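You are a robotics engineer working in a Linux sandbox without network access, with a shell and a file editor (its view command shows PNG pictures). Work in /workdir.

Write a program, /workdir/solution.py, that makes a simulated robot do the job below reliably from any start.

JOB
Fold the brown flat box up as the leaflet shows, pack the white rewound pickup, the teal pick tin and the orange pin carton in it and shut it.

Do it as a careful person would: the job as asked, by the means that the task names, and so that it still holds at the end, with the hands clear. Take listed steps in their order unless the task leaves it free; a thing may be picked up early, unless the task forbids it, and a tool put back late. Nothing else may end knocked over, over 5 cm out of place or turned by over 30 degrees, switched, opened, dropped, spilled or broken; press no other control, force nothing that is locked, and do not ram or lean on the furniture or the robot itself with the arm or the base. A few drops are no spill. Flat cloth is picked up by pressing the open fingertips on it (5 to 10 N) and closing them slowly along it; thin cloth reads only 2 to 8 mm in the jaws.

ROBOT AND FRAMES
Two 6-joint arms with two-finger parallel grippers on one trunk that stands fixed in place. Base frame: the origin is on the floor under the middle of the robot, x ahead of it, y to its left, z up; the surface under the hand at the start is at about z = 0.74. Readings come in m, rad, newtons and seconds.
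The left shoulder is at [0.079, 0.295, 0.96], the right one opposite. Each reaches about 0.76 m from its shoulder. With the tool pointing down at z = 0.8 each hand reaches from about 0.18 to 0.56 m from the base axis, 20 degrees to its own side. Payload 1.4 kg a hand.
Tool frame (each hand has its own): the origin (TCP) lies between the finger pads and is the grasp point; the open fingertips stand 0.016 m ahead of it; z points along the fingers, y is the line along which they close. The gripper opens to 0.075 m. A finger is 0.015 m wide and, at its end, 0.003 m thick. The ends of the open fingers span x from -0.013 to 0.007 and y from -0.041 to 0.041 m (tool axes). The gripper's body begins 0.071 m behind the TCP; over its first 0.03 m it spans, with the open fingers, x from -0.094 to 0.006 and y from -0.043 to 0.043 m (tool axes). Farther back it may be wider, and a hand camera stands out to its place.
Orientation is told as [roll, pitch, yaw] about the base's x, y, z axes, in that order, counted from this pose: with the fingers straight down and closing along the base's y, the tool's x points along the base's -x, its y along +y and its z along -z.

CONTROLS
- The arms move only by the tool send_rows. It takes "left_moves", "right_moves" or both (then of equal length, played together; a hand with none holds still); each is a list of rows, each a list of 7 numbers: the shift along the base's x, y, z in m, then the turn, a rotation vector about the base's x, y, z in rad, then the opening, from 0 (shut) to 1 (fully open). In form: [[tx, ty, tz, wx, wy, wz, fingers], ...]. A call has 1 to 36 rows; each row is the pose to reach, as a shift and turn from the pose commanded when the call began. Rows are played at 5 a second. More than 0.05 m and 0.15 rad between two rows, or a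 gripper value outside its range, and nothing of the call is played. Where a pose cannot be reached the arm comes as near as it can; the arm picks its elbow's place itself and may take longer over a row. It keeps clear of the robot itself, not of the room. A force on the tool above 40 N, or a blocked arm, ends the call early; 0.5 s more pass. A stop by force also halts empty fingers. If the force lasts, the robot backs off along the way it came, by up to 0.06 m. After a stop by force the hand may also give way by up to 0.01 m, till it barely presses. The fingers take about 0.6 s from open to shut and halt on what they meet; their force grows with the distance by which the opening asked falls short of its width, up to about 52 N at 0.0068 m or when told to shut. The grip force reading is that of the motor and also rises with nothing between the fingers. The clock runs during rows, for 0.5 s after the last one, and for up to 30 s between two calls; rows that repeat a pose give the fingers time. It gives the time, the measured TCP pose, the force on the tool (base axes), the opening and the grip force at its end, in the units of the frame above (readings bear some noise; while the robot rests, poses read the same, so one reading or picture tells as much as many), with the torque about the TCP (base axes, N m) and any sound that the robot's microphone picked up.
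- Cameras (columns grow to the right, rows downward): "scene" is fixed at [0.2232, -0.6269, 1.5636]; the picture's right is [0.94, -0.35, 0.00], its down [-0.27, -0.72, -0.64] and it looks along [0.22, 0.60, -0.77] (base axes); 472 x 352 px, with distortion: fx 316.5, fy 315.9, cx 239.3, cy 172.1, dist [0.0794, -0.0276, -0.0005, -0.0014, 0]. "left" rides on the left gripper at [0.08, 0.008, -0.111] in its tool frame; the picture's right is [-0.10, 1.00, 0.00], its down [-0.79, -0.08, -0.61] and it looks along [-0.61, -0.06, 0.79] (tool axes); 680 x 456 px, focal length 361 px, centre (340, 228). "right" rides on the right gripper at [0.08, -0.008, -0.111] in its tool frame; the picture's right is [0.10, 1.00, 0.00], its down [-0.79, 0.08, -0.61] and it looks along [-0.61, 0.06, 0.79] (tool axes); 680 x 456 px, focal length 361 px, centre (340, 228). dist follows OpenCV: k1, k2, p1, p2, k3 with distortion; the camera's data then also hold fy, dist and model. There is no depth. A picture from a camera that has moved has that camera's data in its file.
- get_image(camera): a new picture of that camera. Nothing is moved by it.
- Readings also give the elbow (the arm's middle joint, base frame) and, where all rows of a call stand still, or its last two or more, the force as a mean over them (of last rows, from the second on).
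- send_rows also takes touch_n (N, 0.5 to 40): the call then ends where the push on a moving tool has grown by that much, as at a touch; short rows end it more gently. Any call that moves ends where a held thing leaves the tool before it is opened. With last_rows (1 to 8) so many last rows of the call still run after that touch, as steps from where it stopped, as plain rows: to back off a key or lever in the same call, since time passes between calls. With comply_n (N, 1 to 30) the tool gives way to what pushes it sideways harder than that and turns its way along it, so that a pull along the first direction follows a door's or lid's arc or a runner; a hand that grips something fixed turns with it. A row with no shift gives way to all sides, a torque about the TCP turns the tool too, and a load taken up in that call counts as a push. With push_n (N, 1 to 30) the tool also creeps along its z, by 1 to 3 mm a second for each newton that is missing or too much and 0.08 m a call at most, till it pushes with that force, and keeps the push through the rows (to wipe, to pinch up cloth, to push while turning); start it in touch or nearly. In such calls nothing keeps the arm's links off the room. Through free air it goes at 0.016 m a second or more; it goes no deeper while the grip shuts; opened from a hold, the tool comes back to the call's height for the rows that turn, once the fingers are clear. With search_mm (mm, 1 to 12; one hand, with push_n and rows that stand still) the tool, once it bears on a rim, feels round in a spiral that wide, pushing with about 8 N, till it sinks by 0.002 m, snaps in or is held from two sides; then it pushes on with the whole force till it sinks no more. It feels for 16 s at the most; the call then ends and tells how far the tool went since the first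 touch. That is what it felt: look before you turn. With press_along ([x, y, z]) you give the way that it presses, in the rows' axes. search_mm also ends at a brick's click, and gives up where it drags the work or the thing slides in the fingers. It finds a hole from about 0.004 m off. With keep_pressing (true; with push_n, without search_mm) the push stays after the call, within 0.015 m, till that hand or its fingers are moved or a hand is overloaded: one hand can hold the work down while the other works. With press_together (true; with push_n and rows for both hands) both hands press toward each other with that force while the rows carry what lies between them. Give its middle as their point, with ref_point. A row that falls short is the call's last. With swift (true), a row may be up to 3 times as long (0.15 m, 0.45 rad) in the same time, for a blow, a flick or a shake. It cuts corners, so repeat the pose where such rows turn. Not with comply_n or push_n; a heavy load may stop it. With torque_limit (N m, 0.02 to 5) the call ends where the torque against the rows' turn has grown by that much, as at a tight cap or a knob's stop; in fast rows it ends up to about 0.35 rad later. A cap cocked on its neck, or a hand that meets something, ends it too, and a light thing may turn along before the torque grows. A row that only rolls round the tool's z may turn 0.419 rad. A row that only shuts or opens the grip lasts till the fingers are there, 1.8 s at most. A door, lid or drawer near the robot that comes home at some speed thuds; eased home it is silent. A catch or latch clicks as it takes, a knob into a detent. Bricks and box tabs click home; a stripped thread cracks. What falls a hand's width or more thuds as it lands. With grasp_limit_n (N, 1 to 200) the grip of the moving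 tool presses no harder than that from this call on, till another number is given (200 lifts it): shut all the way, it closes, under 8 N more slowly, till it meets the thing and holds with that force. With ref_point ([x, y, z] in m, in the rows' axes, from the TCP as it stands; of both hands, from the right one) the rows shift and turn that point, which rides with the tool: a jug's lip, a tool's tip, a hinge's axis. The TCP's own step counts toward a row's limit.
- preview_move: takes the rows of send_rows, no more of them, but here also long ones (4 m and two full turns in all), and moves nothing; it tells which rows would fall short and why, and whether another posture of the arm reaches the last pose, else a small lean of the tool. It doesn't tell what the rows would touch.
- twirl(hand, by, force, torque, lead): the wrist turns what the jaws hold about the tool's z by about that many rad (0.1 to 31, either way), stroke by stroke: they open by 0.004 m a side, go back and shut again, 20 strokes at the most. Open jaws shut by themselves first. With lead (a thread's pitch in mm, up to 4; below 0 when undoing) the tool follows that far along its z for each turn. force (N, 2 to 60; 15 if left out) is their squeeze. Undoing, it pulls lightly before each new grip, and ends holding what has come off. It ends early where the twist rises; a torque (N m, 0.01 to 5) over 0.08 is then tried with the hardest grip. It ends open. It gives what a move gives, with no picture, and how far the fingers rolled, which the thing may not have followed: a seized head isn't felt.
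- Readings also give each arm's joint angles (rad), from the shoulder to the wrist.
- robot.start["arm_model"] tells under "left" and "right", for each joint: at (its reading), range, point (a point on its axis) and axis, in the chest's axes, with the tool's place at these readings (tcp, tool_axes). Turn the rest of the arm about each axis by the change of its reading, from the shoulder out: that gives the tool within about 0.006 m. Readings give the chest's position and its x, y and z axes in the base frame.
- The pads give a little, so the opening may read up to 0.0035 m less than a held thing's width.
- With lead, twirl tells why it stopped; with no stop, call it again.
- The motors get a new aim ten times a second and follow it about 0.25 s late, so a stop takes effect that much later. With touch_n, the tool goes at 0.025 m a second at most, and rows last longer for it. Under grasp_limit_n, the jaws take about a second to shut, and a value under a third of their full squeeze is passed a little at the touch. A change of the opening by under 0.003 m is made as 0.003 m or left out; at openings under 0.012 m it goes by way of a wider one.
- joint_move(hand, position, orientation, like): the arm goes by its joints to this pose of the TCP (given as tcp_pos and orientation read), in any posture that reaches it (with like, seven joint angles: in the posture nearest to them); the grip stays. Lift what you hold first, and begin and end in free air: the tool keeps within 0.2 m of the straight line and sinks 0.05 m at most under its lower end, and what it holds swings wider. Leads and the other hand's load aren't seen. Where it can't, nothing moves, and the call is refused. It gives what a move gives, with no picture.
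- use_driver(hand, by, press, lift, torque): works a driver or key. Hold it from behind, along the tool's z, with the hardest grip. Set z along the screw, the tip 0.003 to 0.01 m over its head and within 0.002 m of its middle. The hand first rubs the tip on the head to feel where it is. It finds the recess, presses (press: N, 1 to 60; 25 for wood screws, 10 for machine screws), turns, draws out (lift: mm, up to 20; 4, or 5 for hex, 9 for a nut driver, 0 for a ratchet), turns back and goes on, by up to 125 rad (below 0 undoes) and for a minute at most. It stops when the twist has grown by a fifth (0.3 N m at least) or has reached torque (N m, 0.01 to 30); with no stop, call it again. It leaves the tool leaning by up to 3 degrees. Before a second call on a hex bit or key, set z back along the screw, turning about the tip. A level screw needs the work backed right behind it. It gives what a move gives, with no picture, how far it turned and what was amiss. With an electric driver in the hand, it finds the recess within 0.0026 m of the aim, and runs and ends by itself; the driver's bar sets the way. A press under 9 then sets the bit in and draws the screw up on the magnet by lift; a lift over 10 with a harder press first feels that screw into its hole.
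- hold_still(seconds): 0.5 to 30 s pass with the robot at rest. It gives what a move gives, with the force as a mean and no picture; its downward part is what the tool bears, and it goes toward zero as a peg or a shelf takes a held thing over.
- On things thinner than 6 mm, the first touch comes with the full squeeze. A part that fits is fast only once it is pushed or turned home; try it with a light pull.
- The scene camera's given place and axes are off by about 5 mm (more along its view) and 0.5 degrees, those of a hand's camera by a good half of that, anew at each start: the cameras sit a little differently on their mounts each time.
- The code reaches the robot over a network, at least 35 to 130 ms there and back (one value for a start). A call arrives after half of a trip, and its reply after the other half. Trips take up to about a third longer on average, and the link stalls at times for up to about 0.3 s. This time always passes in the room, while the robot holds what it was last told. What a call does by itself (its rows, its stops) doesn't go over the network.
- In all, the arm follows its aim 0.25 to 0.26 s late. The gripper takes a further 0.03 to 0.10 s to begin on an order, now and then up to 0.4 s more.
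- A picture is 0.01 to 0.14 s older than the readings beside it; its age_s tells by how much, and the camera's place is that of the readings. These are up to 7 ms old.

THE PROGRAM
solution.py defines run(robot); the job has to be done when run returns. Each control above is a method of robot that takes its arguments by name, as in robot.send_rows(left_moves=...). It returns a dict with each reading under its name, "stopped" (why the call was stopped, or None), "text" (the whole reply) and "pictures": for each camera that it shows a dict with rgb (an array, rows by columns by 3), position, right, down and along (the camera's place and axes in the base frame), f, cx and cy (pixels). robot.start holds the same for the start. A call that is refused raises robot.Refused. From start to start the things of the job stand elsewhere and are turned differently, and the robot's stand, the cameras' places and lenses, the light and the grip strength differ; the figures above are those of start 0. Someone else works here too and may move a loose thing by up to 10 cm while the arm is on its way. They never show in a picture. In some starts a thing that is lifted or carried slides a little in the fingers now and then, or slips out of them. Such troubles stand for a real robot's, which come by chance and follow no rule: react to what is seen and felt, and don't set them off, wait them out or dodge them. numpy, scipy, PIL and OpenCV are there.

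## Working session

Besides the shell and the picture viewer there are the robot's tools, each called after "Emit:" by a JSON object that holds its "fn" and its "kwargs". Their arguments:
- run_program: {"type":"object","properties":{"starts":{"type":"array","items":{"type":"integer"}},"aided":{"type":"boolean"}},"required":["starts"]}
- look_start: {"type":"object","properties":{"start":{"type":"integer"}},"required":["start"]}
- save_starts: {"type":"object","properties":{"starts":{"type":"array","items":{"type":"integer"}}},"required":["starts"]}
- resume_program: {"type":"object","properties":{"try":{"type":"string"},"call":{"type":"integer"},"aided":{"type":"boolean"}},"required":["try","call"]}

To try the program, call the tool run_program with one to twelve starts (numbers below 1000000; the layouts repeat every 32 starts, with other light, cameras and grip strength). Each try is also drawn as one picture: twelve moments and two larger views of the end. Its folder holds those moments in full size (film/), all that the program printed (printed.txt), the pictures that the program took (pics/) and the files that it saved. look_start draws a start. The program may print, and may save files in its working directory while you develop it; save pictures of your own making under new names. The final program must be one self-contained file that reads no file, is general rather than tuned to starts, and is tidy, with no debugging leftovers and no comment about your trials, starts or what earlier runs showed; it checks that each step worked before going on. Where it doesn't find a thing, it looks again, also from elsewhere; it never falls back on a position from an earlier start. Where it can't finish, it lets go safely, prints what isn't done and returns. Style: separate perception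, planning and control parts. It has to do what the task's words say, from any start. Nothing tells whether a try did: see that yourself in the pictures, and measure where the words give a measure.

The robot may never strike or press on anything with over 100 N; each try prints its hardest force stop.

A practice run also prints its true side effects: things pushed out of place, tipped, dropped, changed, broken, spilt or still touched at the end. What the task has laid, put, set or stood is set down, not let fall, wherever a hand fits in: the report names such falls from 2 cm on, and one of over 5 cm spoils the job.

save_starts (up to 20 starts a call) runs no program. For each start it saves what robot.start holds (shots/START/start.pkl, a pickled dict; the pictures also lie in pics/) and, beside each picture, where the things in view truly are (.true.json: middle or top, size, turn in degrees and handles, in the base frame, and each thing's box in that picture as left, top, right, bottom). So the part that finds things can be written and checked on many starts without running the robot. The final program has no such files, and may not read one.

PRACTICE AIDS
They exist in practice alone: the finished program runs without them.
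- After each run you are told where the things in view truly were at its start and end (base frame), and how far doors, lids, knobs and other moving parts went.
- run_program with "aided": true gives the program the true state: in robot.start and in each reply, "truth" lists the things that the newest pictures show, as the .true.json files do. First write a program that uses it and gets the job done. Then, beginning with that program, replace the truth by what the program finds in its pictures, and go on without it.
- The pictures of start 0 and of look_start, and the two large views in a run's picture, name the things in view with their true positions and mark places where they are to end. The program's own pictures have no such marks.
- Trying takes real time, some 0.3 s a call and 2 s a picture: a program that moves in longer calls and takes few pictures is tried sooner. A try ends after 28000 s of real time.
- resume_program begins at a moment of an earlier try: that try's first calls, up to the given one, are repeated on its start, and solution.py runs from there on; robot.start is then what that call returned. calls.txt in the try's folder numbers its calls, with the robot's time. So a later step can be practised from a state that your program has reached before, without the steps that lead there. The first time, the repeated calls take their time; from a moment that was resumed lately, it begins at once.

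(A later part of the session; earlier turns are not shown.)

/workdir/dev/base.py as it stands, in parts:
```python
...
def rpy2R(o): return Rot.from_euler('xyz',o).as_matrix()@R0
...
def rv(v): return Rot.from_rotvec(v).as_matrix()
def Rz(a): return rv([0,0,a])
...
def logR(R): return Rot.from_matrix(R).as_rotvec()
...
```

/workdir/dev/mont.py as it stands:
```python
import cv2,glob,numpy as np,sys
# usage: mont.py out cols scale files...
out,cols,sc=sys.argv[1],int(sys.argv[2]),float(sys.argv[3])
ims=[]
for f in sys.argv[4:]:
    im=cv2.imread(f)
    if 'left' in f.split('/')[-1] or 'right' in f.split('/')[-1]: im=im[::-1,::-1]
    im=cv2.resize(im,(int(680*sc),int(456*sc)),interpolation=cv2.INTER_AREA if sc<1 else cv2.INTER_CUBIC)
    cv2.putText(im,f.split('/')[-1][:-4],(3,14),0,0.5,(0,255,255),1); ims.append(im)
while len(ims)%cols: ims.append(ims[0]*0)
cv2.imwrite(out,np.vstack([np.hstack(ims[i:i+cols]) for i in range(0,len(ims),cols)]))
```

View /workdir/tmp/a.png

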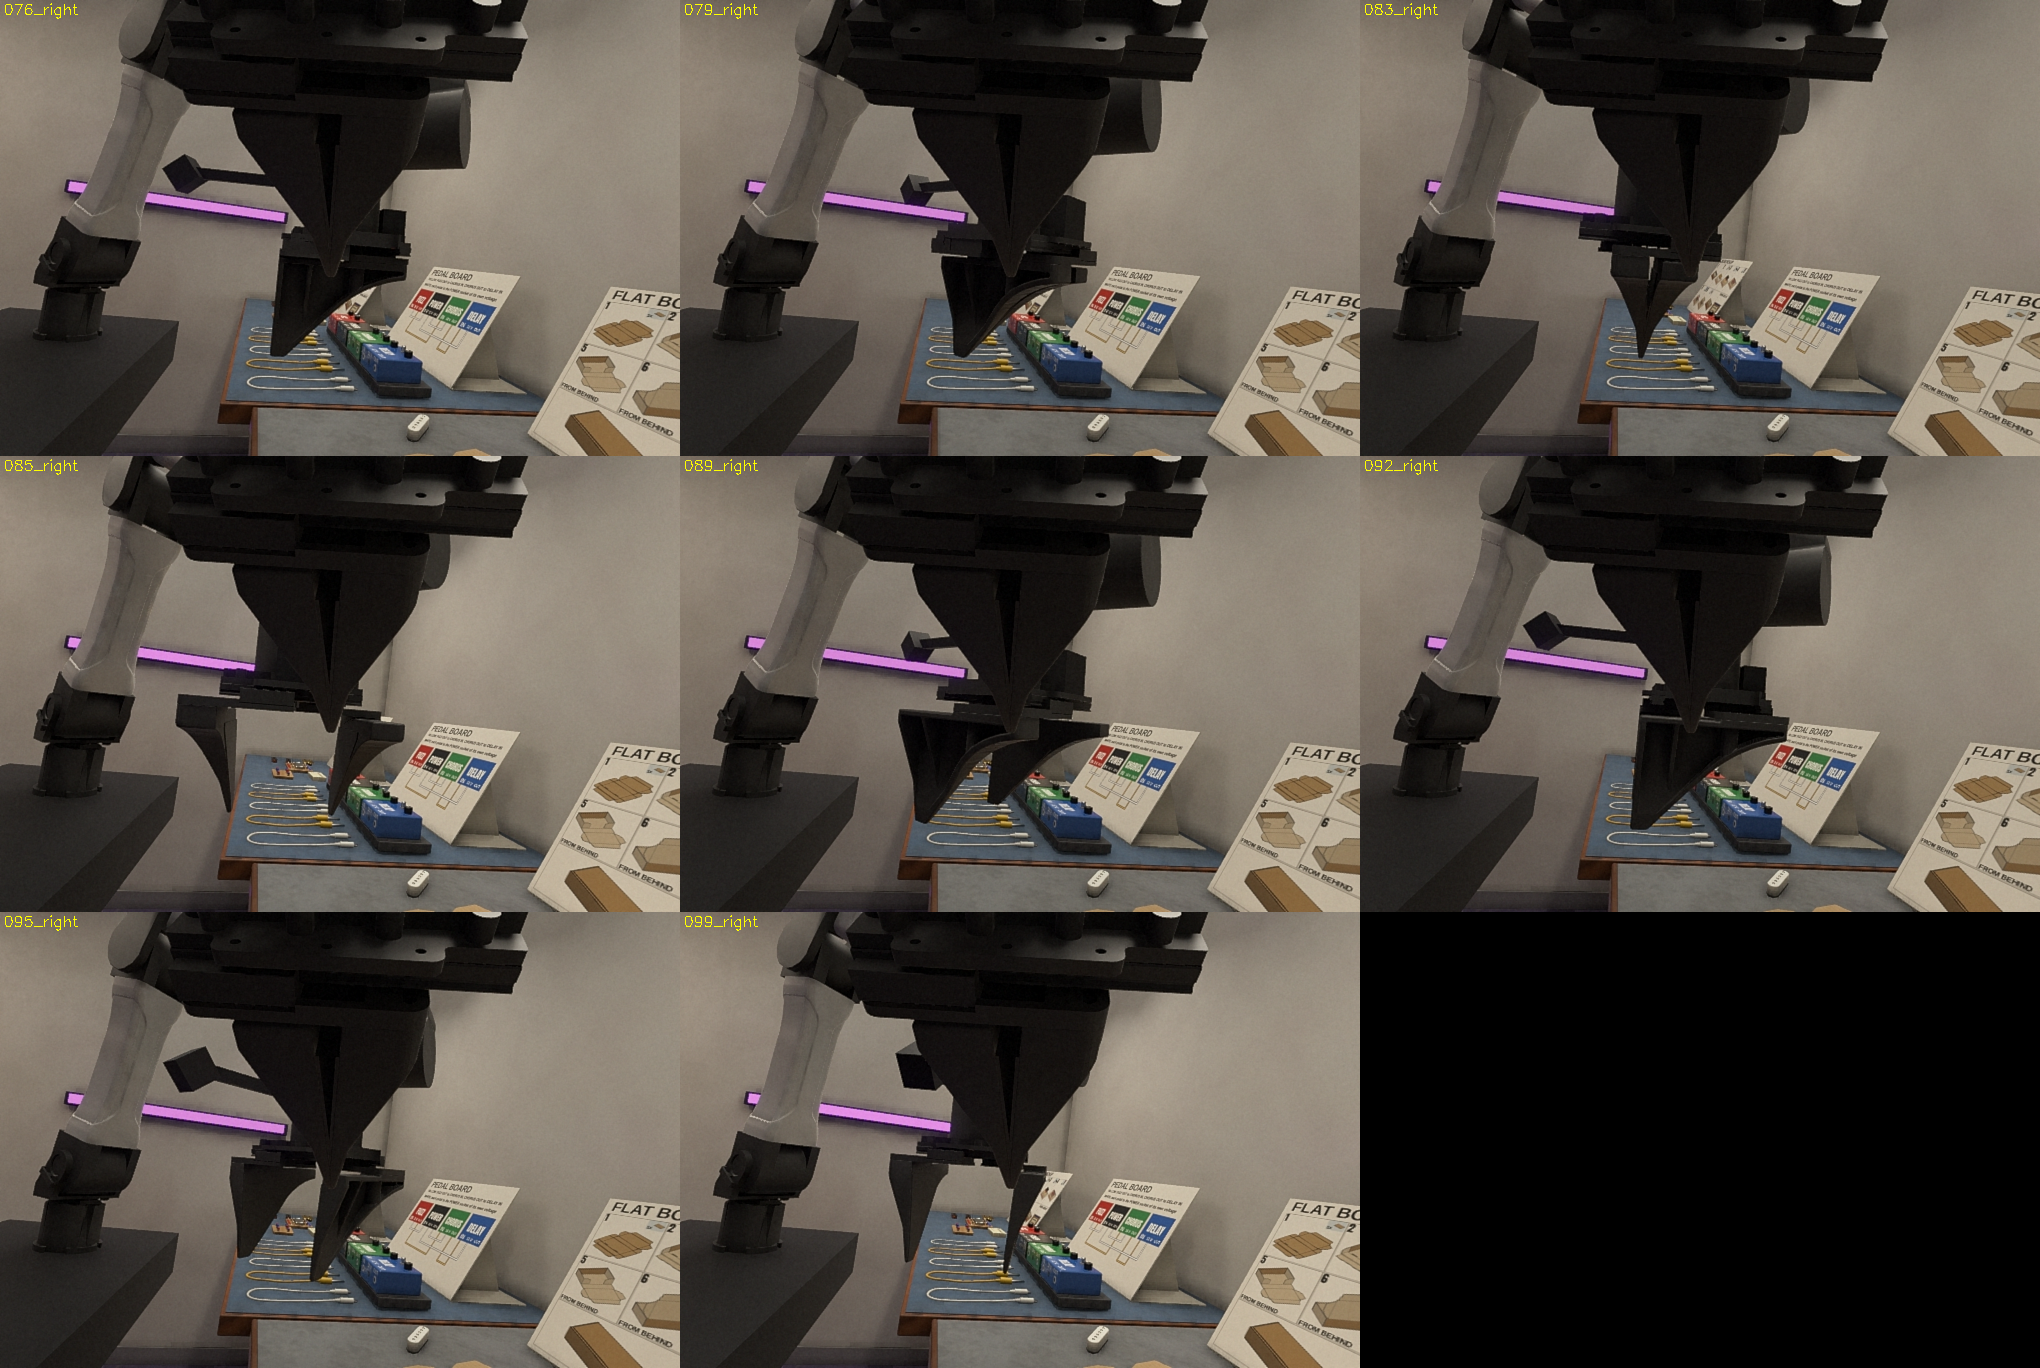

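```bash
cd /workdir; cat >> dev/base.py <<'E'

def camR(p): 
    return Rot.from_matrix(np.array([p['right'],p['down'],p['along']],float).T).as_matrix()
def proj(p,X):
    c=(np.asarray(X,float)-p['position'])@camR(p); x=c[...,:2]/c[...,2:]
    if 'dist' in p:
        k1,k2,p1,p2,k3=p['dist']; r2=(x**2).sum(-1); a,b=x[...,0],x[...,1]; g=1+k1*r2+k2*r2**2+k3*r2**3
        x=np.stack([a*g+2*p1*a*b+p2*(r2+2*a*a),b*g+p1*(r2+2*b*b)+2*p2*a*b],-1)
    return x*[p['f'],p.get('fy',p['f'])]+[p['cx'],p['cy']]
def shots(L,cam):
    last=L[0][2]; out=[]
    for n,k,o in L:
        if 'left_tcp_pos' in o: last=o
        if cam in (o.get('pictures') or {}): out.append((o['pictures'][cam],last))
    return out
E
cat > dev/g1.py <<'E'
from base import *
import cv2
L=pickle.load(open('/workdir/runs/006_start0/log.pkl','rb'))
S=shots(L,'right')[-8:]
outs=[]
for i,mode,off in ((0,'xz',0),(5,'xz',-0.04),(2,'yz',-0.0),(3,'yz',0)):
    p,o=S[i]; R=rpy2R(o['left_orientation']); t=np.array(o['left_tcp_pos'])
    s=0.0003; u,v=np.meshgrid(np.arange(-0.11,0.04,s) if mode=='xz' else np.arange(-.08,.08,s),np.arange(-0.12,0.04,s))
    X=np.stack([u,0*u+off,v],-1) if mode=='xz' else np.stack([0*u+off,u,v],-1)
    uv=proj(p,X@R.T+t).astype(np.float32)
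    im=cv2.remap(p['rgb'][:,:,::-1],uv[...,0],uv[...,1],cv2.INTER_CUBIC); im=(255*(im/255.)**0.5).astype(np.uint8)
    for g in np.arange(-0.12,0.1,0.01):
        c=int(round((g-u[0,0])/s)); r=int(round((g-v[0,0])/s)); col=(0,0,255) if abs(g)<1e-6 else (0,200,0)
        if 0<=c<im.shape[1]: im[::4,c]=col
        if 0<=r<im.shape[0]: im[r,::4]=col
    outs.append(im)
cv2.imwrite('/workdir/tmp/a.png',np.hstack(outs))
E
cd dev; python3 g1.py
```

```text
(no output)
```

View /workdir/tmp/a.png

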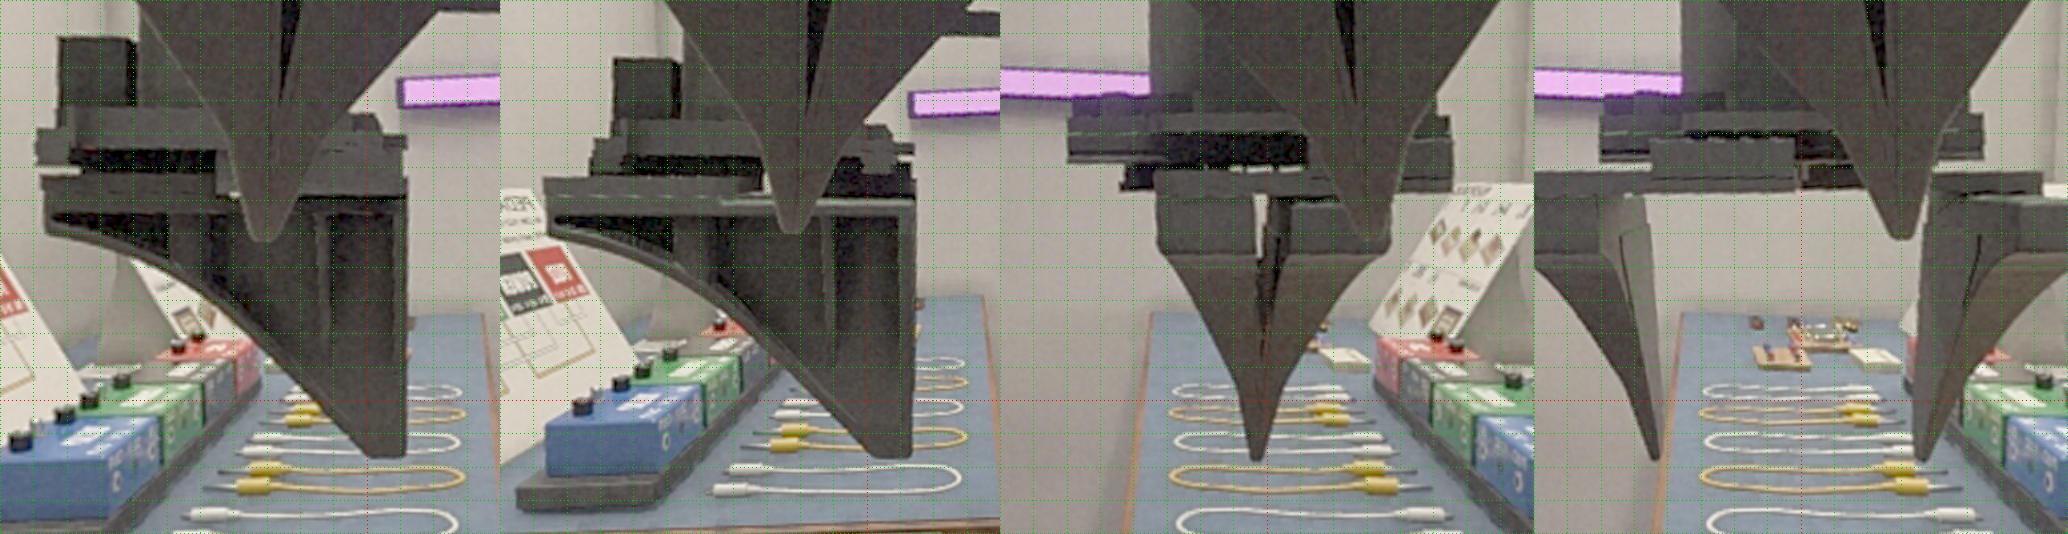

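```bash
cd /workdir
cat > dev/r1.py <<'E'
from base import *
import cv2
L=pickle.load(open('/workdir/runs/006_start0/log.pkl','rb'))
S=shots(L,'left')
def rect(p,c,yaw,s=0.0005,z=0.743,xr=.16,y0=-.17,y1=.26):
    u,v=np.meshgrid(np.arange(-xr,xr,s),np.arange(y1,y0,-s))
    X=np.stack([u,v,0*u],-1)@Rz(yaw).T+[c[0],c[1],z]
    uv=proj(p,X).astype(np.float32)
    im=cv2.remap(p['rgb'][:,:,::-1],uv[...,0],uv[...,1],cv2.INTER_CUBIC)
    for g in np.arange(-0.2,0.3,0.02):
        cc=int(round((g+xr)/s)); r=int(round((y1-g)/s)); col=(0,0,255) if abs(g)<1e-6 else (0,200,0)
        if 0<=cc<im.shape[1]: im[::5,cc]=col
        if 0<=r<im.shape[0]: im[r,::5]=col
    return im
if __name__=='__main__':
    cv2.imwrite('/workdir/tmp/a.png',np.hstack([rect(S[i][0],(.477,.103),np.radians(-76)) for i in (2,1,8)]))
E
cd dev; python3 r1.py
```

```text
(no output)
```

View /workdir/tmp/a.png

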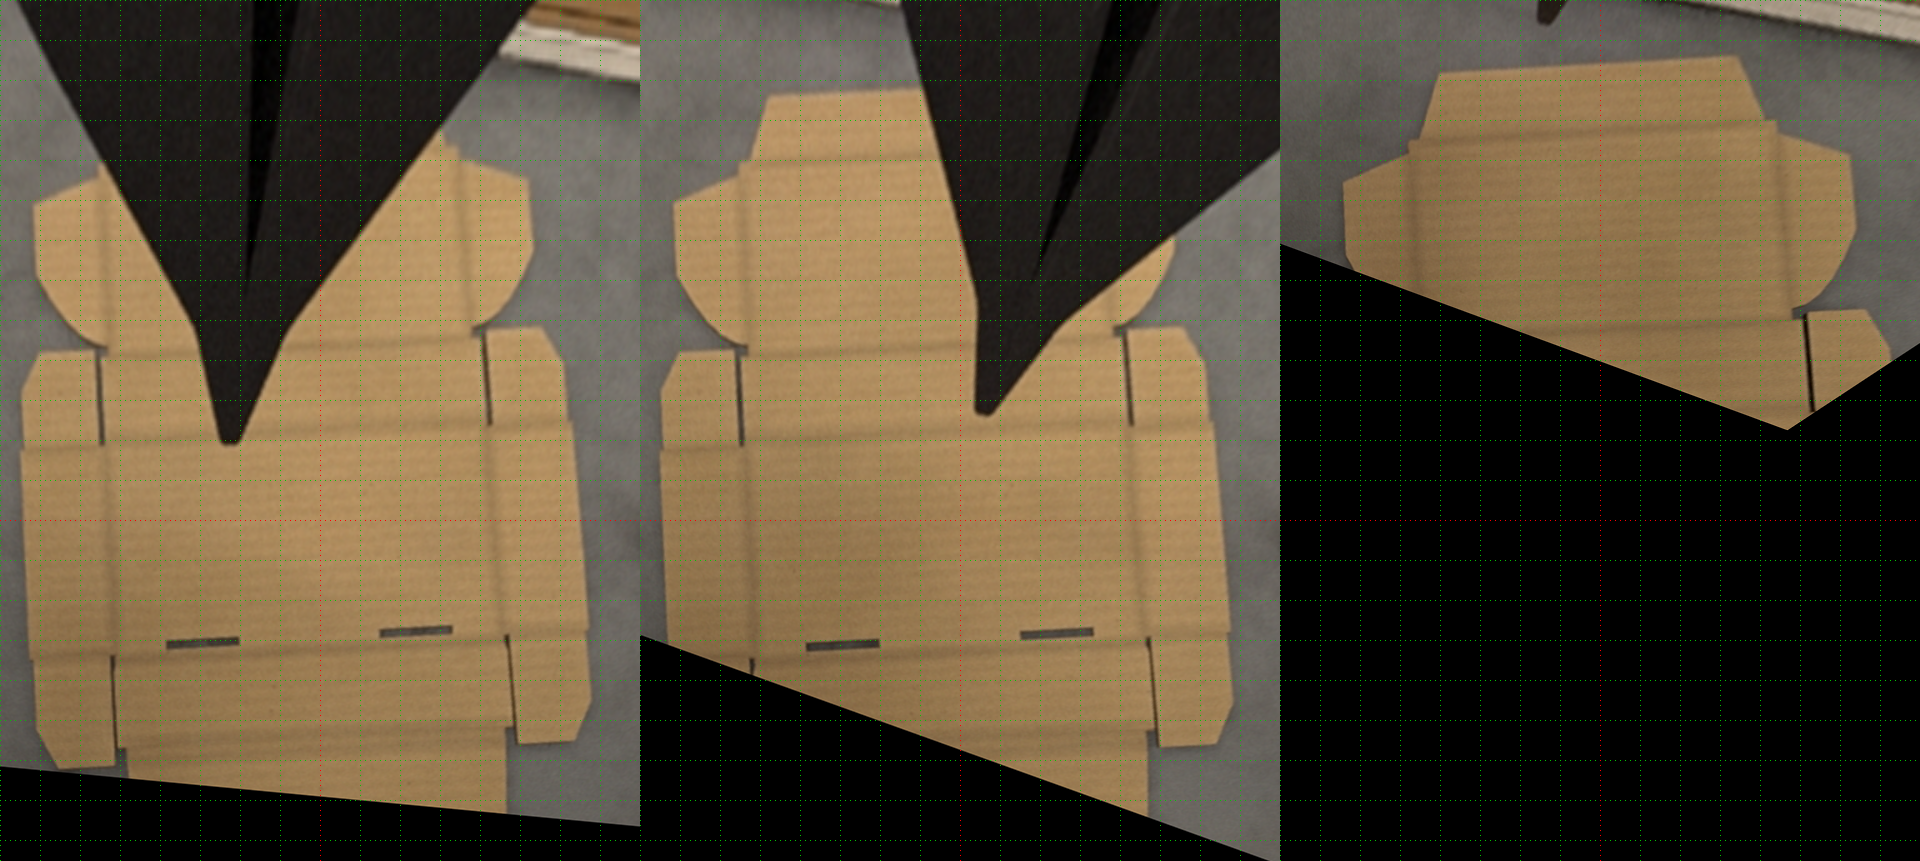

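```bash
cd /workdir; cat > dev/flat.py <<'E'
from base import *
import cv2
from scipy.ndimage import map_coordinates
from scipy.optimize import least_squares
# half outline, x>=0, counter-clockwise, mm
HALF=np.array([(0,-148),(38,-148),(40,-152),(68,-152),(70,-148),(92,-148),(92,-100),(97,-100),(99,-100),(99,-107.5),(128,-107.5),(138.5,-88),(138.5,-53),(139.8,-53),(139.8,53),(138.5,53),(138.5,84),(128,102),(99.5,102),(97,100),(92,100),(92,104),(101,107),(112,118),(120,131),(125,146),(125,182),(92,196),(92,202.6),(86,202.6),(75,237),(0,237)],float)
SLOT=np.array([(35,-52),(35,-47.5),(72,-47.5),(72,-52)],float)
def segs(H=HALF,S=SLOT):
    out=[(H[i],H[i+1]) for i in range(len(H)-1)]+[(S[i],S[(i+1)%4]) for i in range(4)]
    return out
def samples(H=HALF,S=SLOT,step=4):
    P=[];N=[];I=[];T=[]
    for i,(a,b) in enumerate(segs(H,S)):
        l=np.linalg.norm(b-a)
        if l<8: continue
        n=max(1,int((l-4)/step))
        for t in (2+(np.arange(n)+.5)/n*(l-4))/l:
            d=(b-a)/l
            for m in (1,-1):
                P.append((a+t*(b-a))*[m,1]); N.append(np.array([d[1],-d[0]])*[m,1]); I.append(i); T.append(t)
    return np.array(P)/1000,np.array(N),np.array(I),np.array(T)
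def cardness(rgb):
    f=cv2.GaussianBlur(rgb.astype(np.float32),(0,0),0.7); s=f.sum(-1)
    return (f[...,0]-f[...,2]),s/3
def pix(p,c): return c[:,:2]/c[:,2:]*p['f']+[p['cx']-.5,p['cy']-.5]
def fit(p,R,t,H=HALF,S=SLOT,ranges=(24,16,10,6,4,3,3),th=0.003):
    """R,t: box->camera"""
    C,V=cardness(p['rgb']); P,N,I,T=samples(H,S)
    for rg in ranges:
        cam=-R.T@t; z=np.where(((cam[:2]-P)*N).sum(1)>0,-th/2,th/2)
        X=np.c_[P,z]; c=X@R.T+t; u=pix(p,c)
        tn=pix(p,(X+1e-4*np.c_[-N[:,1],N[:,0],0*z])@R.T+t)-u; tn/=np.linalg.norm(tn,axis=1)[:,None]; n=np.c_[tn[:,1],-tn[:,0]]
        n*=np.sign((n*(pix(p,(X+1e-4*np.c_[N,0*z])@R.T+t)-u)).sum(1))[:,None]
        s=np.arange(-rg-2,rg+2.01,.5); U=u[:,None]+n[:,None]*s[None,:,None]
        ok=(c[:,2]>.03)&(U.min((1,2))>1)&(U[...,0].max(1)<C.shape[1]-2)&(U[...,1].max(1)<C.shape[0]-2)
        pr=map_coordinates(C,[U[...,1],U[...,0]],order=1); vv=map_coordinates(V,[U[...,1],U[...,0]],order=1)
        g=pr[:,:-4]-pr[:,4:]; k=np.clip((g*np.exp(-.5*(s[2:-2]/rg/1.2)**2)).argmax(1),2,g.shape[1]-3); ii=np.arange(len(k))
        a,b,cc=g[ii,k-1],g[ii,k],g[ii,k+1]; d=s[2:-2][k]+.5*np.clip(.5*(a-cc)/np.minimum(a-2*b+cc,-1e-6),-1,1)
        ok&=(b>12)&(vv[ii,np.minimum(k+6,len(s)-1)]>0.36*vv[ii,np.maximum(k-2,0)])
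        tgt=u+n*d[:,None]
        def res(x): return ((pix(p,X[ok]@(rv(x[:3])@R).T+t+x[3:])-tgt[ok])*n[ok]).sum(1)
        x=least_squares(res,np.zeros(6),loss='cauchy',f_scale=rg/6,x_scale=[1,1,1,.2,.2,.2]).x
        r=res(x); R=rv(x[:3])@R; t=t+x[3:]
    return R,t,dict(X=X[ok],tgt=tgt[ok],n=n[ok],r=r,I=I[ok],T=T[ok],N=N[ok])
if __name__=='__main__':
    L=pickle.load(open('/workdir/runs/006_start0/log.pkl','rb'))
    out=[]; Rb=Rz(np.radians(-76)); tb=np.array([.477,.103,.7415])
    for cam in ('left','right'):
      for p,o in shots(L,cam)[(1 if cam=='right' else 0):(6 if cam=='right' else 99)]:
        Rc=camR(p); R=Rc.T@Rb@Rz(0.05 if cam=='left' else 0); t=Rc.T@(tb+Rb@[-.008 if cam=='left' else 0,-.005,0]-p['position'])
        R,t,d=fit(p,R,t); Rt=Rb@R.T; pt=tb-Rt@t; dR=Rt@Rc.T
        tcp=np.array(o[cam+'_tcp_pos']); tt=pt+dR@(tcp-p['position'])
        print(cam,len(d['r']),'%.2f'%np.median(abs(d['r'])),tcp,np.array(o[cam+'_orientation']).round(1),'dR',np.degrees(logR(dR)).round(1),'dtcp',((tt-tcp)*1000).round(1))
        out.append((cam,p,o,R,t,d))
    pickle.dump(out,open('/workdir/tmp/fits.pkl','wb'))
    acc=[];w=[]
    s=0.00033;u,v=np.meshgrid(np.arange(-.15,.15,s),np.arange(.25,-.16,-s)); X=np.stack([u,v,0*u+.0015],-1)
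    for cam,p,o,R,t,d in out:
        if np.median(abs(d['r']))>.6: continue
        c=X.reshape(-1,3)@R.T+t; U=pix(p,c).reshape(u.shape+(2,)).astype(np.float32)
        im=cv2.remap(p['rgb'][:,:,::-1],U[...,0],U[...,1],cv2.INTER_CUBIC).astype(float)
        m=cv2.erode((cv2.blur(im.mean(-1),(15,15))>55).astype(np.uint8),np.ones((25,25)))/c[:,2].reshape(u.shape)**4
        acc.append(im*m[...,None]);w.append(m)
    im=(sum(acc)/(sum(w)[...,None]+1e-9)).astype(np.uint8)
    for a,b in segs(): cv2.line(im,*[tuple((np.array([q[0]/1000+.15,.25-q[1]/1000])/s).round().astype(int).tolist()) for q in (a,b)],(0,0,255),1)
    cv2.imwrite('/workdir/tmp/a.png',im)
E
cd dev; python3 flat.py
```

```text
left 266 0.24 [0.3226 0.2275 0.9902] [0. 0. 0.] dR [ 0.3 -2.7 -3.1] dtcp [ 1.9 -0.2 -3.1]
left 195 0.27 [0.42   0.1196 0.9606] [-0.  0. -0.] dR [-0.2 -2.7 -3.3] dtcp [ 1.9 -1.7 -3.6]
left 204 0.47 [0.3802 0.1399 0.9797] [ 0.  -0.   0.2] dR [ 0.1 -2.4 -3.2] dtcp [ 2.4 -1.8 -3.2]
left 235 0.49 [0.36   0.0998 0.9008] [-0.  -0.   0.2] dR [ 0.3 -2.5 -3.2] dtcp [ 0.5 -3.3 -2.2]
left 127 0.27 [0.4502 0.2202 0.8604] [ 0.  -0.   0.3] dR [ 0.9 -2.  -2.9] dtcp [ 2.9 -0.1 -0.4]
left 170 0.32 [0.3603 0.1999 0.8596] [ 0.  -0.   0.2] dR [ 0.9 -2.4 -3.4] dtcp [ 1.6 -0.9 -0.3]
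left 220 0.54 [0.36   0.049  0.8605] [-0.  -0.   0.2] dR [ 0.1 -2.6 -3.2] dtcp [-0.8 -3.2 -3.1]
left 112 0.23 [0.5486 0.1011 0.9002] [ 0.  -0.3 -0.7] dR [ 2.4 -3.3 -1.4] dtcp [ 0.5 -9.5 -0.4]
left 98 0.24 [0.5806 0.2002 0.8796] [ 0.  -0.3 -0. ] dR [ 2.9 -1.9 -1.4] dtcp [ 2.5 -8.3  1.3]
left 184 0.27 [0.3508 0.2003 0.8992] [0.  0.3 0. ] dR [-0.  -3.1 -3.2] dtcp [ 2.2 -1.6 -4.9]
left 209 0.28 [0.3002 0.2496 0.9001] [-0.  -0.  -0.9] dR [ 0.3 -3.1 -3. ] dtcp [ 2.8 -2.5 -4.2]
left 230 0.40 [0.35   0.0997 0.9001] [0.3 0.  0. ] dR [-0.5 -2.1 -3.2] dtcp [ 0.9 -4.7 -3.9]
left 159 0.21 [0.4499 0.1506 0.9492] [-0.4  0.   0. ] dR [ 0.3 -3.5 -3. ] dtcp [ 2.9  0.9 -5.1]
left 238 0.37 [0.3503 0.1496 0.9695] [-0.  0. -0.] dR [ 0.2 -2.5 -3.2] dtcp [ 2.2 -2.8 -2.6]
right 217 0.32 [ 0.3598 -0.0591  0.9609] [0.  0.  0.2] dR [-1.  -1.8  0.9] dtcp [-1.1 -0.6  4.1]
right 203 0.47 [ 0.3994 -0.0496  0.901 ] [0.  0.  0.2] dR [-1.2 -1.8  0.9] dtcp [-1.2 -0.8  4.2]
right 140 0.22 [ 0.4793 -0.0493  0.8811] [ 0.  -0.2  0.4] dR [-1.4 -1.6  0.2] dtcp [-1.  -2.8  5.7]
right 201 0.26 [ 0.4002 -0.0999  0.8995] [-0.   0.   1.2] dR [-0.6 -2.1  0.8] dtcp [ 2.8 -0.9  3.6]
right 137 0.35 [ 0.5499 -0.0505  0.879 ] [ 0.  -0.4  0.7] dR [-1.  -1.8  0.3] dtcp [ 0.6 -4.3  1.3]
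```

View /workdir/tmp/a.png

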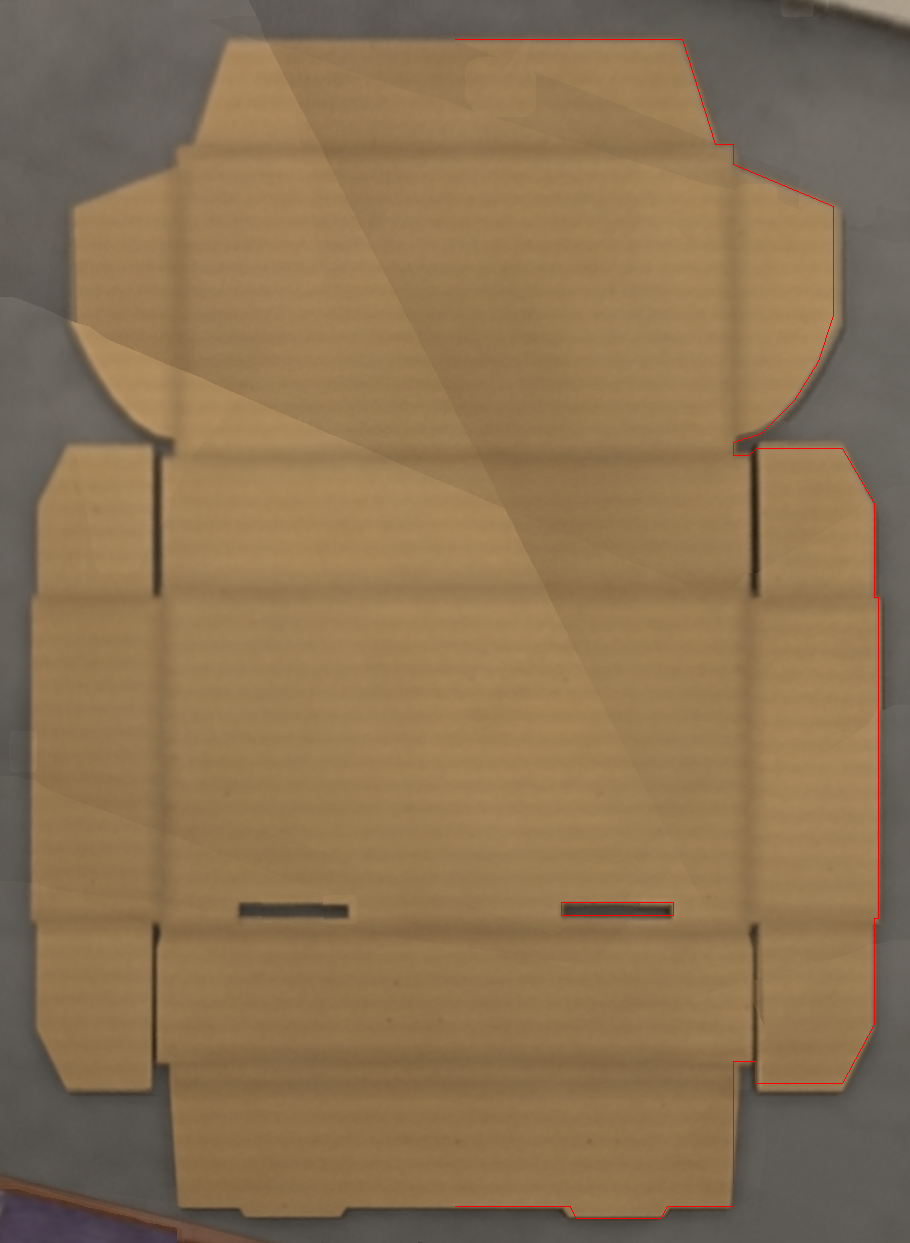

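```bash
cd /workdir/dev; cat > ba.py <<'E'
from flat import *
import flat
out=pickle.load(open('/workdir/tmp/fits.pkl','rb'))
H=np.array([(0,-148),(36,-148),(38,-151.5),(69,-151.5),(71,-148),(91.5,-148),(94,-100.5),(98,-100.5),(100,-100.5),(100,-110),(128,-110),(138.5,-88),(138.5,-53),(139.9,-53),(139.9,53),(138.5,53),(138.5,84),(128,103),(99.5,103),(97,100),(92,100),(92,104),(101,106.5),(112,115),(121,128),(127.5,144),(127.5,182),(92,196),(92,202.6),(86,202.6),(75,237),(0,237)],float)
S=SLOT.copy()
for it in range(3):
    F=[]
    for cam,p,o,R,t,d in out:
        R,t,d=fit(p,R,t,H,S,ranges=(5,3,3)); F.append((cam,p,o,R,t,d))
    out=F; n=len(H)
    def unpack(x):
        HH=H+x[:2*n].reshape(-1,2); SS=S+x[2*n:2*n+8].reshape(-1,2); HH[0,0]=0;HH[-1,0]=0; return HH,SS
    def res(x):
        HH,SS=unpack(x); sg=np.array(segs(HH,SS)); rr=[x[:2*n+8]*0.3,[(HH[13,0]-139.9)*30,(HH[14,0]-139.9)*30,(SS[:,1].mean()+49.8)*30]]
        for j,(cam,p,o,R,t,d) in enumerate(F):
            y=x[2*n+8+6*j:][:6]*.001; a=sg[d['I']]; P=(a[:,0]+d['T'][:,None]*(a[:,1]-a[:,0]))/1000; P[:,0]*=np.sign(d['X'][:,0])
            rr.append(((pix(p,np.c_[P,d['X'][:,2]]@(rv(y[:3]*4)@R).T+t+y[3:])-d['tgt'])*d['n']).sum(1))
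        return np.concatenate(rr)
    x=least_squares(res,np.zeros(2*n+8+6*len(F)),loss='soft_l1',f_scale=.5,max_nfev=15).x
    H,S=unpack(x); print(np.median(abs(res(x))))
print(H.round(1).tolist(),S.round(1).tolist())
Rb=Rz(np.radians(-76)); tb=np.array([.477,.103,.7415]); D=[]
for cam,p,o,R,t,d in F:
    R,t,d=fit(p,R,t,H,S,ranges=(3,3)); Rc=camR(p)
    Rt=Rb@R.T; pt=tb-Rt@t; dR=Rt@Rc.T
    tcp=np.array(o[cam+'_tcp_pos']); tt=pt+dR@(tcp-p['position'])
    print(cam,len(d['r']),'%.2f'%np.median(abs(d['r'])),tcp,np.array(o[cam+'_orientation']).round(1),'dR',np.degrees(logR(dR)).round(1),'dtcp',((tt-tcp)*1000).round(1))
    D.append((cam,p,o,R,t,d))
pickle.dump(D,open('/workdir/tmp/fits2.pkl','wb'))
E
time python3 ba.py
```

```text
0.36577761869549474
0.09997095395061888
0.09005914133817615
[[0.0, -147.7], [36.0, -147.7], [38.1, -150.7], [69.0, -150.7], [71.0, -147.7], [91.0, -147.7], [94.3, -100.5], [98.0, -100.5], [100.6, -100.5], [100.6, -109.1], [128.1, -109.1], [138.0, -89.4], [137.9, -53.0], [139.9, -53.0], [139.9, 53.0], [138.0, 53.0], [138.1, 84.1], [128.1, 104.1], [99.6, 104.1], [97.0, 100.0], [92.0, 100.0], [91.4, 107.9], [100.5, 109.6], [109.7, 116.1], [119.1, 129.2], [127.5, 145.4], [127.4, 183.1], [92.3, 196.8], [92.0, 202.6], [87.8, 203.1], [75.9, 238.2], [0.0, 238.2]] [[35.1, -52.4], [34.8, -47.1], [71.9, -47.0], [72.1, -52.6]]
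left 267 0.07 [0.3226 0.2275 0.9902] [0. 0. 0.] dR [ 0.4 -2.8 -3.1] dtcp [ 1.6 -0.5 -2.6]
left 197 0.09 [0.42   0.1196 0.9606] [-0.  0. -0.] dR [ 0.3 -2.7 -3.2] dtcp [ 1.9 -4.2 -2.7]
left 208 0.08 [0.3802 0.1399 0.9797] [ 0.  -0.   0.2] dR [ 0.4 -2.7 -3.2] dtcp [ 0.7 -3.4 -3. ]
left 236 0.08 [0.36   0.0998 0.9008] [-0.  -0.   0.2] dR [ 0.3 -2.8 -3.1] dtcp [ 0.1 -3.4 -2.7]
left 128 0.15 [0.4502 0.2202 0.8604] [ 0.  -0.   0.3] dR [ 0.7 -2.5 -2.9] dtcp [ 2.3  0.4 -2. ]
left 169 0.09 [0.3603 0.1999 0.8596] [ 0.  -0.   0.2] dR [ 0.4 -2.7 -3.1] dtcp [ 0.8 -0.1 -3. ]
left 220 0.12 [0.36   0.049  0.8605] [-0.  -0.   0.2] dR [ 0.2 -2.8 -3.1] dtcp [-0.6 -3.7 -3.5]
left 114 0.07 [0.5486 0.1011 0.9002] [ 0.  -0.3 -0.7] dR [ 1.1 -2.9 -2.6] dtcp [ 4.3 -3.5  0.1]
left 101 0.09 [0.5806 0.2002 0.8796] [ 0.  -0.3 -0. ] dR [ 1.3 -2.3 -2.7] dtcp [ 2.7 -0.6  0.1]
left 182 0.08 [0.3508 0.2003 0.8992] [0.  0.3 0. ] dR [-0.6 -3.1 -3.2] dtcp [ 2.7 -0.  -7. ]
left 211 0.12 [0.3002 0.2496 0.9001] [-0.  -0.  -0.9] dR [ 0.1 -2.9 -2.9] dtcp [ 2.9 -1.6 -2.8]
left 231 0.10 [0.35   0.0997 0.9001] [0.3 0.  0. ] dR [-0.3 -2.2 -3.1] dtcp [ 1.  -5.4 -4.1]
left 163 0.11 [0.4499 0.1506 0.9492] [-0.4  0.   0. ] dR [ 0.8 -3.6 -2.7] dtcp [ 1.9 -1.4 -3.6]
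left 239 0.07 [0.3503 0.1496 0.9695] [-0.  0. -0.] dR [ 0.3 -2.8 -3.1] dtcp [ 1.2 -3.5 -3. ]
right 218 0.09 [ 0.3598 -0.0591  0.9609] [0.  0.  0.2] dR [-0.9 -2.1  0.8] dtcp [-1.9 -0.6  3.8]
right 202 0.09 [ 0.3994 -0.0496  0.901 ] [0.  0.  0.2] dR [-1.  -1.9  0.8] dtcp [-1.3 -1.3  3.4]
right 141 0.07 [ 0.4793 -0.0493  0.8811] [ 0.  -0.2  0.4] dR [-1.2 -1.8  0.3] dtcp [-0.8 -3.1  4.8]
right 201 0.12 [ 0.4002 -0.0999  0.8995] [-0.   0.   1.2] dR [-0.6 -2.1  0.8] dtcp [ 3.2 -1.2  4.5]
right 141 0.12 [ 0.5499 -0.0505  0.879 ] [ 0.  -0.4  0.7] dR [-1.3 -1.7  0. ] dtcp [ 0.2 -4.8  3.6]
real	0m14.423s
user	0m19.091s
sys	0m0.448s
```

```bash
cd /workdir/dev; cat > cal1.py <<'E'
from flat import *
D=pickle.load(open('/workdir/tmp/fits2.pkl','rb'))
st=pickle.load(open('/workdir/shots/0/start.pkl','rb'))
K=Kin(st,'left'); D=[d for d in D if d[0]=='left']
def build(mode):
    def res(x,show=False):
        rr=[];Rb=Rz(np.radians(-76)+x[12]); tb=np.array([.477,.103,.7415])+x[13:16]
        for cam,p,o,R,t,d in D:
            q=q6(o['left_joint angles']); p0,R0_,P,A=K.fk(q,True)
            # gravity moments
            m=[0,1.2,1.0,.4,.4,.7]; com=[P[1],(P[1]+P[2])/2,(P[2]+P[3])/2,P[4],P[5],(P[5]+p0)/2+R0_@[-.022,0,0]]
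            tau=np.array([sum(A[i]@np.cross(com[j]-P[i],[0,0,-9.8*m[j]]) for j in range(i,6)) for i in range(6)])
            dq=x[:6]+(x[16:22]*tau if mode>=1 else 0)
            p1,R1=K.fk(q+dq); dR=R1@R0_.T
            Rc=dR@camR(p)@rv(x[6:9]); pc=p1+dR@(p['position']-p0)+R1@x[9:12]
            Rt=Rb@R.T; pt=tb-Rt@t
            e=logR(Rt@Rc.T); et=pt-pc+np.cross(e,p0-p['position'])
            rr.append(np.r_[e/.002,et/.0007])
            if show: print(np.degrees(e).round(2),(et*1000).round(1),tau.round(1))
        return np.r_[np.concatenate(rr),x[:6]/.05,x[6:9]/.005,x[9:12]/.003,x[12]/.005,x[13:16]/.0004,x[16:22]/.005]
    x=least_squares(res,np.zeros(22),x_scale=.01).x; res(x,True); print('dq',np.degrees(x[:6]).round(2),'cam',np.degrees(x[6:9]).round(2),(x[9:12]*1e3).round(1),x[12:16],x[16:])
build(0);build(1)
E
python3 cal1.py
```

```text
[-0.23 -0.11  0.  ] [-0.7  0.4  1.2] [ 0.   6.4  5.1  0.2  0.  -0. ]
[ 0.07  0.07 -0.1 ] [-0.8 -1.  -0. ] [ 0.  10.3  5.   0.2  0.  -0. ]
[ 0.05  0.03 -0.11] [-1.1 -0.3  0.2] [ 0.   8.7  5.1  0.2 -0.  -0. ]
[ 0.19 -0.05 -0.08] [-0.4 -0.1  0.3] [ 0.   8.8  5.   0.2  0.  -0. ]
[-0.22  0.1   0.13] [1.3 2.  0.6] [ 0.  10.2  5.   0.2 -0.  -0. ]
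[-0.3  -0.04 -0.04] [ 0.7  1.2 -0.1] [ 0.   7.8  4.7  0.2 -0.   0. ]
[ 0.33 -0.02 -0.07] [-0.7  0.2 -0.8] [ 0.   9.6  4.9  0.2  0.  -0. ]
[0.45 0.24 0.  ] [-0.9 -0.2 -0. ] [ 0.  12.7  5.4  0.7  0.1 -0. ]
[-0.24  0.36 -0.09] [-0.4  1.9  0. ] [ 0.  12.6  5.6  0.7 -0.  -0. ]
[-0.35 -0.42  0.06] [ 1.5  0.8 -2.2] [ 0.   9.   4.4 -0.4  0.1  0. ]
[-0.06 -0.39  0.14] [-0.6 -1.3 -0.1] [ 0.   5.5  4.8  0.2  0.  -0. ]
[ 0.02 -0.33  0.12] [-0.2 -1.2 -1.2] [ 0.   9.6  4.7 -0.2 -0.2  0. ]
[ 0.12  0.11 -0.04] [ 0.  -0.2  0.7] [ 0.  10.2  5.2  0.3  0.3 -0. ]
[ 0.12 -0.01  0.01] [-0.8 -1.   0.4] [ 0.   8.   5.1  0.2  0.  -0. ]
dq [ 0.82 -0.49  1.36 -2.93  1.14 -2.72] cam [-0.4   0.01  0.05] [ 2.6  0.1 -1.1] [-0.0086  0.001  -0.0003  0.0004] [0. 0. 0. 0. 0. 0.]
[-0.21  0.04  0.01] [-0.4  0.3  1.1] [ 0.   6.4  5.1  0.2  0.  -0. ]
[ 0.05  0.05 -0.1 ] [-0.8 -1.1 -0. ] [ 0.  10.3  5.   0.2  0.  -0. ]
[ 0.07  0.03 -0.11] [-1.  -0.6 -0. ] [ 0.   8.7  5.1  0.2 -0.  -0. ]
[ 0.21 -0.08 -0.07] [-0.4 -0.4  0.1] [ 0.   8.8  5.   0.2  0.  -0. ]
[-0.23  0.08  0.13] [1.2 1.9 0.5] [ 0.  10.2  5.   0.2 -0.  -0. ]
[-0.29 -0.01 -0.03] [ 0.8  1.1 -0.2] [ 0.   7.8  4.7  0.2 -0.   0. ]
[ 0.33 -0.1  -0.06] [-0.7 -0.1 -1. ] [ 0.   9.6  4.9  0.2  0.  -0. ]
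[ 0.3  -0.07 -0.  ] [-0.2 -0.2  0.3] [ 0.  12.7  5.4  0.7  0.1 -0. ]
[-0.35 -0.05 -0.09] [0.4 1.6 0.3] [ 0.  12.6  5.6  0.7 -0.  -0. ]
[-0.26 -0.04  0.07] [ 0.6  1.2 -1.4] [ 0.   9.   4.4 -0.4  0.1  0. ]
[ 0.04 -0.11  0.15] [-0.6 -0.8  0. ] [ 0.   5.5  4.8  0.2  0.  -0. ]
[ 0.16 -0.21  0.09] [-0.9 -1.2 -0.9] [ 0.   9.6  4.7 -0.2 -0.2  0. ]
[ 0.06  0.04 -0.03] [0.3 0.1 0.5] [ 0.  10.2  5.2  0.3  0.3 -0. ]
[0.14 0.05 0.01] [-0.6 -1.2  0.3] [ 0.   8.   5.1  0.2  0.  -0. ]
dq [ 0.81 -1.15  1.87 -3.02  1.   -2.74] cam [-0.37  0.12  0.14] [2.1 0.1 0.1] [-0.0087  0.0007 -0.0002  0.0002] [ 0.      0.0007 -0.0011  0.0118  0.0016  0.    ]
```

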